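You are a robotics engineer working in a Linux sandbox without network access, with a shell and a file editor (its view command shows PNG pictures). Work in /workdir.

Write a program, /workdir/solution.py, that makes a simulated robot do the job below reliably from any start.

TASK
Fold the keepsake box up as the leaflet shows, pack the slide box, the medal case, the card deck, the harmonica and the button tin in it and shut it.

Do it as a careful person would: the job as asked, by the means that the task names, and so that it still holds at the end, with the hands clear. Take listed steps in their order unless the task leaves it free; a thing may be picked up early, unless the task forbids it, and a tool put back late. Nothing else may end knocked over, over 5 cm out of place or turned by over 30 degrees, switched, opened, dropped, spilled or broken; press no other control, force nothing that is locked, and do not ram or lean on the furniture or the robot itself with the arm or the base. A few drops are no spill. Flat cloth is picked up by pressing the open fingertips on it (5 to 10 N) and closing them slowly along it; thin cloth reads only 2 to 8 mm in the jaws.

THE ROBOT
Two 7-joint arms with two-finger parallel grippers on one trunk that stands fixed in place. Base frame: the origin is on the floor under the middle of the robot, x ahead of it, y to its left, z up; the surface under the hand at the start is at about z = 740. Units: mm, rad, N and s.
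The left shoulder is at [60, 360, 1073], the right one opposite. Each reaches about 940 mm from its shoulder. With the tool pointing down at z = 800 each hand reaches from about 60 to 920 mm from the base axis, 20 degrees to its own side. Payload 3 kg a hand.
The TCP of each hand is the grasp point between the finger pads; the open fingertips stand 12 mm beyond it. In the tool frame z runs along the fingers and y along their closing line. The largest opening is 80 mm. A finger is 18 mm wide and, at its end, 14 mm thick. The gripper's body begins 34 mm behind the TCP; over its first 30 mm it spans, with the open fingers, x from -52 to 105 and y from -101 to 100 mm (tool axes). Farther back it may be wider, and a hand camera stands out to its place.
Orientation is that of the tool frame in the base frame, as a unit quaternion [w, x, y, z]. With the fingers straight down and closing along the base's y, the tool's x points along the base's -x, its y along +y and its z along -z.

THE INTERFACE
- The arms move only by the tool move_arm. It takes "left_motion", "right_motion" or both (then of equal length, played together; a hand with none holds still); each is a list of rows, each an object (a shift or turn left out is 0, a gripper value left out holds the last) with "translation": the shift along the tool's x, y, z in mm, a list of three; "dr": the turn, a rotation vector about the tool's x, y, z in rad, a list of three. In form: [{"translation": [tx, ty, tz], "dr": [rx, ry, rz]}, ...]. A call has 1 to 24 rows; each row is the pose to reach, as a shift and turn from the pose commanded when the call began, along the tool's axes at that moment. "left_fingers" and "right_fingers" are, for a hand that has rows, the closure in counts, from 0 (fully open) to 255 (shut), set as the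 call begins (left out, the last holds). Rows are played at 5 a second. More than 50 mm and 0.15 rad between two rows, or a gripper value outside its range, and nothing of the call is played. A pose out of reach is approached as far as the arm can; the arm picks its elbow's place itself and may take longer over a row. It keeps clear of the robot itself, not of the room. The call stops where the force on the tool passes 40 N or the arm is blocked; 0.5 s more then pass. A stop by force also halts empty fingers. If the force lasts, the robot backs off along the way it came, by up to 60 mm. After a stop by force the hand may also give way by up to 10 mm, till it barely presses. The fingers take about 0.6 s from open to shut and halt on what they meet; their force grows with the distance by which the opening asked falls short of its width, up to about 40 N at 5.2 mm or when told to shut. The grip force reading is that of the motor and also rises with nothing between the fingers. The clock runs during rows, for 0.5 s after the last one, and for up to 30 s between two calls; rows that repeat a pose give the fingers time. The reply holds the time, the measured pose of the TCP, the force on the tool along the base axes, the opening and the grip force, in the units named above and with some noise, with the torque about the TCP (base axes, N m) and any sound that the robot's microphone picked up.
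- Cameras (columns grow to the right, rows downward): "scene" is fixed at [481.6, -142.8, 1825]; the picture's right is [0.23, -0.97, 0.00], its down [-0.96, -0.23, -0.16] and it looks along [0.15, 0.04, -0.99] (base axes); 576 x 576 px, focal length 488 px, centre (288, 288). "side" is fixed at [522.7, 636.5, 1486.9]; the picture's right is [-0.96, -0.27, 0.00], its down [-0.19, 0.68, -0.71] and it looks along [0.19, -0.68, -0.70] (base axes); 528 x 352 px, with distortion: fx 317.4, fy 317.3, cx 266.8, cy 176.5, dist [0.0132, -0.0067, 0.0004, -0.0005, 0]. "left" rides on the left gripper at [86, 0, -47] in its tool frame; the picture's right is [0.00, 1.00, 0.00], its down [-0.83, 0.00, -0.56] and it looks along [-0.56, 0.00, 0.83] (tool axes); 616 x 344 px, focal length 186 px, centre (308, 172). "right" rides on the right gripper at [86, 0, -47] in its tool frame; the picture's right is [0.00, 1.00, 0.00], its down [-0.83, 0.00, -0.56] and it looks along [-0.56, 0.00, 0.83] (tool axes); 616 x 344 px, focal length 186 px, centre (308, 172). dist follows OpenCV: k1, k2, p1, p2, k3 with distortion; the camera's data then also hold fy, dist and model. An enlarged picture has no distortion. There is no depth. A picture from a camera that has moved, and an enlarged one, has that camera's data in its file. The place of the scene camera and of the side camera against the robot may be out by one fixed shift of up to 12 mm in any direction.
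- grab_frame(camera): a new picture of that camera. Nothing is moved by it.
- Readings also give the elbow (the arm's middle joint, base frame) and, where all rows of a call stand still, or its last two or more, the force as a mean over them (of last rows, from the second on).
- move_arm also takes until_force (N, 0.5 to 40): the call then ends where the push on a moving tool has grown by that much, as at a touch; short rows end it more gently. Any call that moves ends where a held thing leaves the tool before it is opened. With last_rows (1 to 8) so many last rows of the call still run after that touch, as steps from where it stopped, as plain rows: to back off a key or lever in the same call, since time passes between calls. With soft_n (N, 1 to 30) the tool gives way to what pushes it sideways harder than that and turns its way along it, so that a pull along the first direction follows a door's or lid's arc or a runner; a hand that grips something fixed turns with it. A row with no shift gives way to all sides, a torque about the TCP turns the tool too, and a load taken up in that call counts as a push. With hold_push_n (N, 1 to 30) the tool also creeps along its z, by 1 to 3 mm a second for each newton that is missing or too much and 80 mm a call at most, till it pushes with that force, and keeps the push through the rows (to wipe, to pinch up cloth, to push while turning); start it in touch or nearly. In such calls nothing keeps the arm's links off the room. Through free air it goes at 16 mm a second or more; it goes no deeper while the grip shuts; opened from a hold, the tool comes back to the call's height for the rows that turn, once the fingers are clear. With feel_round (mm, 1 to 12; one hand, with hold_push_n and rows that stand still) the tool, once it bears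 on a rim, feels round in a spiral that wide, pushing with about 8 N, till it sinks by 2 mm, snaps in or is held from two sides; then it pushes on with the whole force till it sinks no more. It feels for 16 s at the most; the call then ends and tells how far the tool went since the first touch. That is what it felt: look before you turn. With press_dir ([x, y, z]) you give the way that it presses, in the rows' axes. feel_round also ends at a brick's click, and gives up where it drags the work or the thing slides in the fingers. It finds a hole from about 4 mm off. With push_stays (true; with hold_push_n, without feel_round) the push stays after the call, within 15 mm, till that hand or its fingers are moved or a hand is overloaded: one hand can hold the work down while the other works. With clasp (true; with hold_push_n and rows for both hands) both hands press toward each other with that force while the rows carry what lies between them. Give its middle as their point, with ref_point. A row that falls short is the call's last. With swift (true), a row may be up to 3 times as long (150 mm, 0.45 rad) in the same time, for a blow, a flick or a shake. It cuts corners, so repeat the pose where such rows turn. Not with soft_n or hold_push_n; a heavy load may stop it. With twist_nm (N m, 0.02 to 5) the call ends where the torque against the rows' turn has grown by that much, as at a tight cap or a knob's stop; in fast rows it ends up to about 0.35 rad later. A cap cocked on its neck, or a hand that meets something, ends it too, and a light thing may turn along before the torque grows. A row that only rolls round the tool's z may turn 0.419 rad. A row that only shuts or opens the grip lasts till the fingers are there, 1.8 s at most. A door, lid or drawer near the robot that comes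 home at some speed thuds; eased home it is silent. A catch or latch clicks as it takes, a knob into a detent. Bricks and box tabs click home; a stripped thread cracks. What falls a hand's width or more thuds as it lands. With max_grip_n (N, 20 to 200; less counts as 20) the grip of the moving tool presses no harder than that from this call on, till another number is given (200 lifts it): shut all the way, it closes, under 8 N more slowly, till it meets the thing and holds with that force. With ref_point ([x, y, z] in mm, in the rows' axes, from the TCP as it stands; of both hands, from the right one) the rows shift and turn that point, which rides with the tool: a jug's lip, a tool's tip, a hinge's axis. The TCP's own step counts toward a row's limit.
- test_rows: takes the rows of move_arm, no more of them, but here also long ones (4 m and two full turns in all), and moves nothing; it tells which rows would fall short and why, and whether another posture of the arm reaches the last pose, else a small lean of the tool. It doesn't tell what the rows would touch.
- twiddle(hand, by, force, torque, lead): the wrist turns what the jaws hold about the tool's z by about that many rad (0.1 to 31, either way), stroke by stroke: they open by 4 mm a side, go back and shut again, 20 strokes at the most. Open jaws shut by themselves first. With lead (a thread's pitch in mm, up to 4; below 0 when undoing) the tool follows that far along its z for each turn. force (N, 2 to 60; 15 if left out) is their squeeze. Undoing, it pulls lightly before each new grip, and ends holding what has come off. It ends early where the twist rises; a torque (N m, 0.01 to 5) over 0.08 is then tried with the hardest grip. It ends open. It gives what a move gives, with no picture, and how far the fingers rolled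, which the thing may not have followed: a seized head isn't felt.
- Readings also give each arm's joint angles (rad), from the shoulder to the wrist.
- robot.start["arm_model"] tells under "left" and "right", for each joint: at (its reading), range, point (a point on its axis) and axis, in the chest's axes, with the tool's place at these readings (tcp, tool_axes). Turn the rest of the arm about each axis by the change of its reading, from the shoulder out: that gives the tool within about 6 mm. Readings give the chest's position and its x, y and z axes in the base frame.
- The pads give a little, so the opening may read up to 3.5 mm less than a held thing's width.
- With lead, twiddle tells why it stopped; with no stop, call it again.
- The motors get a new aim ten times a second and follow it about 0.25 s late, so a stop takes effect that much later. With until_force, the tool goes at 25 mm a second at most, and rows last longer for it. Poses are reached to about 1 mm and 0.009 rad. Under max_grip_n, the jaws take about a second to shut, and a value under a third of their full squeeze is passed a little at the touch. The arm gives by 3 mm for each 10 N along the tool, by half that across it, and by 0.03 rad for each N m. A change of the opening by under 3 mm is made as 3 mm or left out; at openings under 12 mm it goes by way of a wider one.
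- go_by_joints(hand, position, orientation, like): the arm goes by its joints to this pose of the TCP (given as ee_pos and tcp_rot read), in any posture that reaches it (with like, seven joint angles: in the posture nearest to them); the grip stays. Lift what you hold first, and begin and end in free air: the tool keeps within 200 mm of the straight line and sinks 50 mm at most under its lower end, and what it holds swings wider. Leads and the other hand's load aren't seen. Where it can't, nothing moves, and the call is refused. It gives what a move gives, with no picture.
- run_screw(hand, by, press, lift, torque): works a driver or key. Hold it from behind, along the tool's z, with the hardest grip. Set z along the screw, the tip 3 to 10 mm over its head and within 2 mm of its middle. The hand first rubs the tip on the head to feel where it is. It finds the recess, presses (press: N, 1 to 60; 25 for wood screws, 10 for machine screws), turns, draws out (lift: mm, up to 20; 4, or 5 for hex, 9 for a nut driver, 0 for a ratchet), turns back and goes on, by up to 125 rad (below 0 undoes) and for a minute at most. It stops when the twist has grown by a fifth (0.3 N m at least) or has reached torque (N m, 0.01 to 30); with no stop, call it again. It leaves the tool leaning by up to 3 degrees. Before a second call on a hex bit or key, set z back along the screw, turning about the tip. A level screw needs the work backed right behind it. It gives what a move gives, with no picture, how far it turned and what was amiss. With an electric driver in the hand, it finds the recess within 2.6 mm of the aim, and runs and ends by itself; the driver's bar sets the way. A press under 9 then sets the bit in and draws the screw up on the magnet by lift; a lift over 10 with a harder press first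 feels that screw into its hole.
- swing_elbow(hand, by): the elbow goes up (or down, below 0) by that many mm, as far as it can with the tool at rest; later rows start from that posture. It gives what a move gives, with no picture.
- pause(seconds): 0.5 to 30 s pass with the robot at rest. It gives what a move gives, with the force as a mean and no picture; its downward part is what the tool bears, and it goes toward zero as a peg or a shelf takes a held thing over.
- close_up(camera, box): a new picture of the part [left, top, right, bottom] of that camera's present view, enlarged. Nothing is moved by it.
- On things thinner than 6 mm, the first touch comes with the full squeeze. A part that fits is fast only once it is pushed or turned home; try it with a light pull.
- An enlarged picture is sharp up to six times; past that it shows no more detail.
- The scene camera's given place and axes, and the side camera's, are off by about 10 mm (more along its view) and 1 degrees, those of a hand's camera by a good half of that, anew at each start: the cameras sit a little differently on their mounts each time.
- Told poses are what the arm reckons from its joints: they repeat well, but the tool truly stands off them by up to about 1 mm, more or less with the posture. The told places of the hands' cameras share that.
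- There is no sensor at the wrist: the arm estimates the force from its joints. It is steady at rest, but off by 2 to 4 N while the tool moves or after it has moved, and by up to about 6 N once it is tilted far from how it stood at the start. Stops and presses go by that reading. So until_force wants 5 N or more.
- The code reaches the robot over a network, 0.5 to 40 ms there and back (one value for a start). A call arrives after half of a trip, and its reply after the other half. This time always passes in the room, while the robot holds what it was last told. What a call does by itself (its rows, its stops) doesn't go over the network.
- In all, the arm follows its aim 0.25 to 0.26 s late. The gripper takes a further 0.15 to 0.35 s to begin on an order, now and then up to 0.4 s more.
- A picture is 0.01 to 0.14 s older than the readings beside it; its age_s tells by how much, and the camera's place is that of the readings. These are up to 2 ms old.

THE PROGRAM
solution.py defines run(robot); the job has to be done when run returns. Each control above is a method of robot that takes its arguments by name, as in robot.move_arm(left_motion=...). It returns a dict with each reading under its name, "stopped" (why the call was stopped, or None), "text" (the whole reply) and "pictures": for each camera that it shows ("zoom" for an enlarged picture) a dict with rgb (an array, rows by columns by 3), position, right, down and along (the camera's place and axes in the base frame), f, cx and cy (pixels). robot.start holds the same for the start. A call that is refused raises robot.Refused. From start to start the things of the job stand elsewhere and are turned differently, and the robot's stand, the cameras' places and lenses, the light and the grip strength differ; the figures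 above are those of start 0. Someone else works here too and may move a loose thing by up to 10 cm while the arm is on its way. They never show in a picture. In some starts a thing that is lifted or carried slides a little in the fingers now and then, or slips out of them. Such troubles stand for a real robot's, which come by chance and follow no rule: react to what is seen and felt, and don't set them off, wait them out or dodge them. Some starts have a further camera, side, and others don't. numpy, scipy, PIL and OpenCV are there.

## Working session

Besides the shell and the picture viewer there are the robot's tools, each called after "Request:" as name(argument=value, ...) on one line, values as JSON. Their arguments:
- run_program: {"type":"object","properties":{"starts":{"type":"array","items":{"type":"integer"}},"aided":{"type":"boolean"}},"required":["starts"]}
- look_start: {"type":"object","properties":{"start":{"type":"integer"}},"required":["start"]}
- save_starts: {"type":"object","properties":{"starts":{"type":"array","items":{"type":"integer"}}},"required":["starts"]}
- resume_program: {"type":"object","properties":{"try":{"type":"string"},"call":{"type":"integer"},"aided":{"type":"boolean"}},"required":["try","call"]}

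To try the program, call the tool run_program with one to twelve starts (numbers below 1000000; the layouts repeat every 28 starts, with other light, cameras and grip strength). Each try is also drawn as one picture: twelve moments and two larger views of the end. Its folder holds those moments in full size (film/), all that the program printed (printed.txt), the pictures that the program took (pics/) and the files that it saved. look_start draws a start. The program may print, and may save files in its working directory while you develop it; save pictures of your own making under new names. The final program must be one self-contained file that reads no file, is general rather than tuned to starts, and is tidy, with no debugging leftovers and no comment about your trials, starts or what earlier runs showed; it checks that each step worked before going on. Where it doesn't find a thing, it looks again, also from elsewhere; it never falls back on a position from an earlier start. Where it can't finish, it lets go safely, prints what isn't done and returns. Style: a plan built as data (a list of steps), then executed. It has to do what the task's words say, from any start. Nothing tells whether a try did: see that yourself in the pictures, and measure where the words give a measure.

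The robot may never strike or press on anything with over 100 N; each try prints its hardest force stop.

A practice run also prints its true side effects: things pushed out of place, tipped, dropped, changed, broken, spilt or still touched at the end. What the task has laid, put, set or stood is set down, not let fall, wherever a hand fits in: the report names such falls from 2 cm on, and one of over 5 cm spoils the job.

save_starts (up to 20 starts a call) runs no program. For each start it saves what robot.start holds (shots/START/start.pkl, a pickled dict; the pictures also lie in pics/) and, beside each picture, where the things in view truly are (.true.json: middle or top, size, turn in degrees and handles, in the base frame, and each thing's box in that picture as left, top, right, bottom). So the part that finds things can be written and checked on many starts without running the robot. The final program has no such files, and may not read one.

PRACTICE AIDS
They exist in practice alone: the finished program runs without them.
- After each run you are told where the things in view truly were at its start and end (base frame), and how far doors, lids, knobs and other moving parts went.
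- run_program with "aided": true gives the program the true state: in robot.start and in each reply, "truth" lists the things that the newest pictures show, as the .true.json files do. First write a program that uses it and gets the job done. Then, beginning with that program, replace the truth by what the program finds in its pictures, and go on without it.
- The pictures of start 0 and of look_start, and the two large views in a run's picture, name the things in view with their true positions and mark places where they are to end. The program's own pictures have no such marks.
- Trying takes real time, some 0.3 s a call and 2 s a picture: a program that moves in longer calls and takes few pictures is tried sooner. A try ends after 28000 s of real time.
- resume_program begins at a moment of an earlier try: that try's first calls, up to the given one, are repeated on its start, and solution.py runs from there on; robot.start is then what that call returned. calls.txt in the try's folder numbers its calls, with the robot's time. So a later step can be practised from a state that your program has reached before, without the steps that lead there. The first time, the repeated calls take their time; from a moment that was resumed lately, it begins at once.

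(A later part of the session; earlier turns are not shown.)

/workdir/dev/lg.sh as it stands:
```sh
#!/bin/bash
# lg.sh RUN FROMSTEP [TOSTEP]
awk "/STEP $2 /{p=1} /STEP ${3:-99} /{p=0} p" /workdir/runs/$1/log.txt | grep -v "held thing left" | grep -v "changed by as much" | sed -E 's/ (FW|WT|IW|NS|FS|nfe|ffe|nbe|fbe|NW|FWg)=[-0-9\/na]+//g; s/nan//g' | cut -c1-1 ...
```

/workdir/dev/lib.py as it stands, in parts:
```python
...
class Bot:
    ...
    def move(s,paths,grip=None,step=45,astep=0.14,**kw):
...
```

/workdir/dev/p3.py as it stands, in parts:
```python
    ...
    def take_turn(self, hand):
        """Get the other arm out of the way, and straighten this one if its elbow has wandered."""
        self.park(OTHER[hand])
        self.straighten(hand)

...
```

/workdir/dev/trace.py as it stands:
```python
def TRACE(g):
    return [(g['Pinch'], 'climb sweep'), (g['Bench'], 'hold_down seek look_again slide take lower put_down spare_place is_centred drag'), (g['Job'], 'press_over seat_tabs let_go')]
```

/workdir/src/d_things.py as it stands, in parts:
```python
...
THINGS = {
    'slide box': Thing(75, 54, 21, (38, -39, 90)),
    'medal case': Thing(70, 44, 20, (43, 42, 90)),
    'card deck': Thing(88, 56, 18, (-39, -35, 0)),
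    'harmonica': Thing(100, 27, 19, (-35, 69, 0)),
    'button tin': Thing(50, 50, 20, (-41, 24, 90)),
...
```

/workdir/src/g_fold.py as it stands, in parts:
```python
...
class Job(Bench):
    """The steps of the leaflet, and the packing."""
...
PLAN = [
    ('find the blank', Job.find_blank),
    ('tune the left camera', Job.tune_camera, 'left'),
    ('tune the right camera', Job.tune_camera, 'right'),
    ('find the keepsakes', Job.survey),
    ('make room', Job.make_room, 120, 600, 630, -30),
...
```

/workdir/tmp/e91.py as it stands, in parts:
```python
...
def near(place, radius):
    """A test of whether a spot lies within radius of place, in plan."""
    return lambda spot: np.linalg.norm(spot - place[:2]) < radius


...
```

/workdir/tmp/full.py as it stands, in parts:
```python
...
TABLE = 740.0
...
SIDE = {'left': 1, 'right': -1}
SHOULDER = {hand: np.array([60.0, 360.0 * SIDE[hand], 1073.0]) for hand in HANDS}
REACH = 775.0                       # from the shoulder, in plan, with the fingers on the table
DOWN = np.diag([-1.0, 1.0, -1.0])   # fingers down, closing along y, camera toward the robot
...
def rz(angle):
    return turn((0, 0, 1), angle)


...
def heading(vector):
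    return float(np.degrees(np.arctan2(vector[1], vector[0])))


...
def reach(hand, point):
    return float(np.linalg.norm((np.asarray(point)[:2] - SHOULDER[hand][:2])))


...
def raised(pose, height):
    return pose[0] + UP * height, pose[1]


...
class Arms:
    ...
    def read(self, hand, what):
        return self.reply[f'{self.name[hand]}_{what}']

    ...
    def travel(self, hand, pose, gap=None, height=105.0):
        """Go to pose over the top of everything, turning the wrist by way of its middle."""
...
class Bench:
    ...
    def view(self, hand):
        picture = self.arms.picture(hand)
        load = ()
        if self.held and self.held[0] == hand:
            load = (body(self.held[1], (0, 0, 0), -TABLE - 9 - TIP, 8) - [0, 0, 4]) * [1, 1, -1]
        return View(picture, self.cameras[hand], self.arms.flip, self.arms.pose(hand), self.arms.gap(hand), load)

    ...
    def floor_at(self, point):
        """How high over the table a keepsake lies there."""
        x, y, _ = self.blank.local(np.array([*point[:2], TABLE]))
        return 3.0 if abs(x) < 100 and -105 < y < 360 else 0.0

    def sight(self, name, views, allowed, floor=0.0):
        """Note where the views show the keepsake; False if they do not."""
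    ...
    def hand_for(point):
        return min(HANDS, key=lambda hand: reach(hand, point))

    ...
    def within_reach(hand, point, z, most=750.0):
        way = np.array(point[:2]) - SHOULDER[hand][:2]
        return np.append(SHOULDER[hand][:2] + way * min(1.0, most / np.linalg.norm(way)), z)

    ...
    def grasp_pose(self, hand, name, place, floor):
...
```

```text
truly, parts that move: keepsake box lid turns from 90 (shut) to 0 (open) degrees: 0 at the start, -2.1 to 92.9 on the way, 92.9 at the end; keepsake box left lid wing turns from 90 (shut) to 0 (open) degrees: 0 at the start, 0 to 159.9 on the way, 93 at the end; keepsake box lid flap turns from 90 (shut) to 0 (open) degrees: 0 at the start, 0 to 110.1 on the way, 86.9 at the end; keepsake box left front ear turns from 90 (shut) to 0 (open) degrees: -0 at the start, -75.6 to 144.4 on the way, 89.6 at the end; keepsake box back wall turns from 90 (shut) to 0 (open) degrees: -0 at the start, -0.4 to 90.5 on the way, 87.6 at the end; keepsake box right lid wing turns from 90 (shut) to 0 (open) degrees: 0 at the start, 0 to 160.6 on the way, 94 at the end; keepsake box left side turns from 90 (shut) to 0 (open) degrees: 0 at the start, 0 to 161.4 on the way, 89.3 at the end; keepsake box front wall turns from 90 (shut) to 0 (open) degrees: -0 at the start, -0.1 to 90.6 on the way, 89.4 at the end
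DONE call 1354 t 1784 real 3497
```

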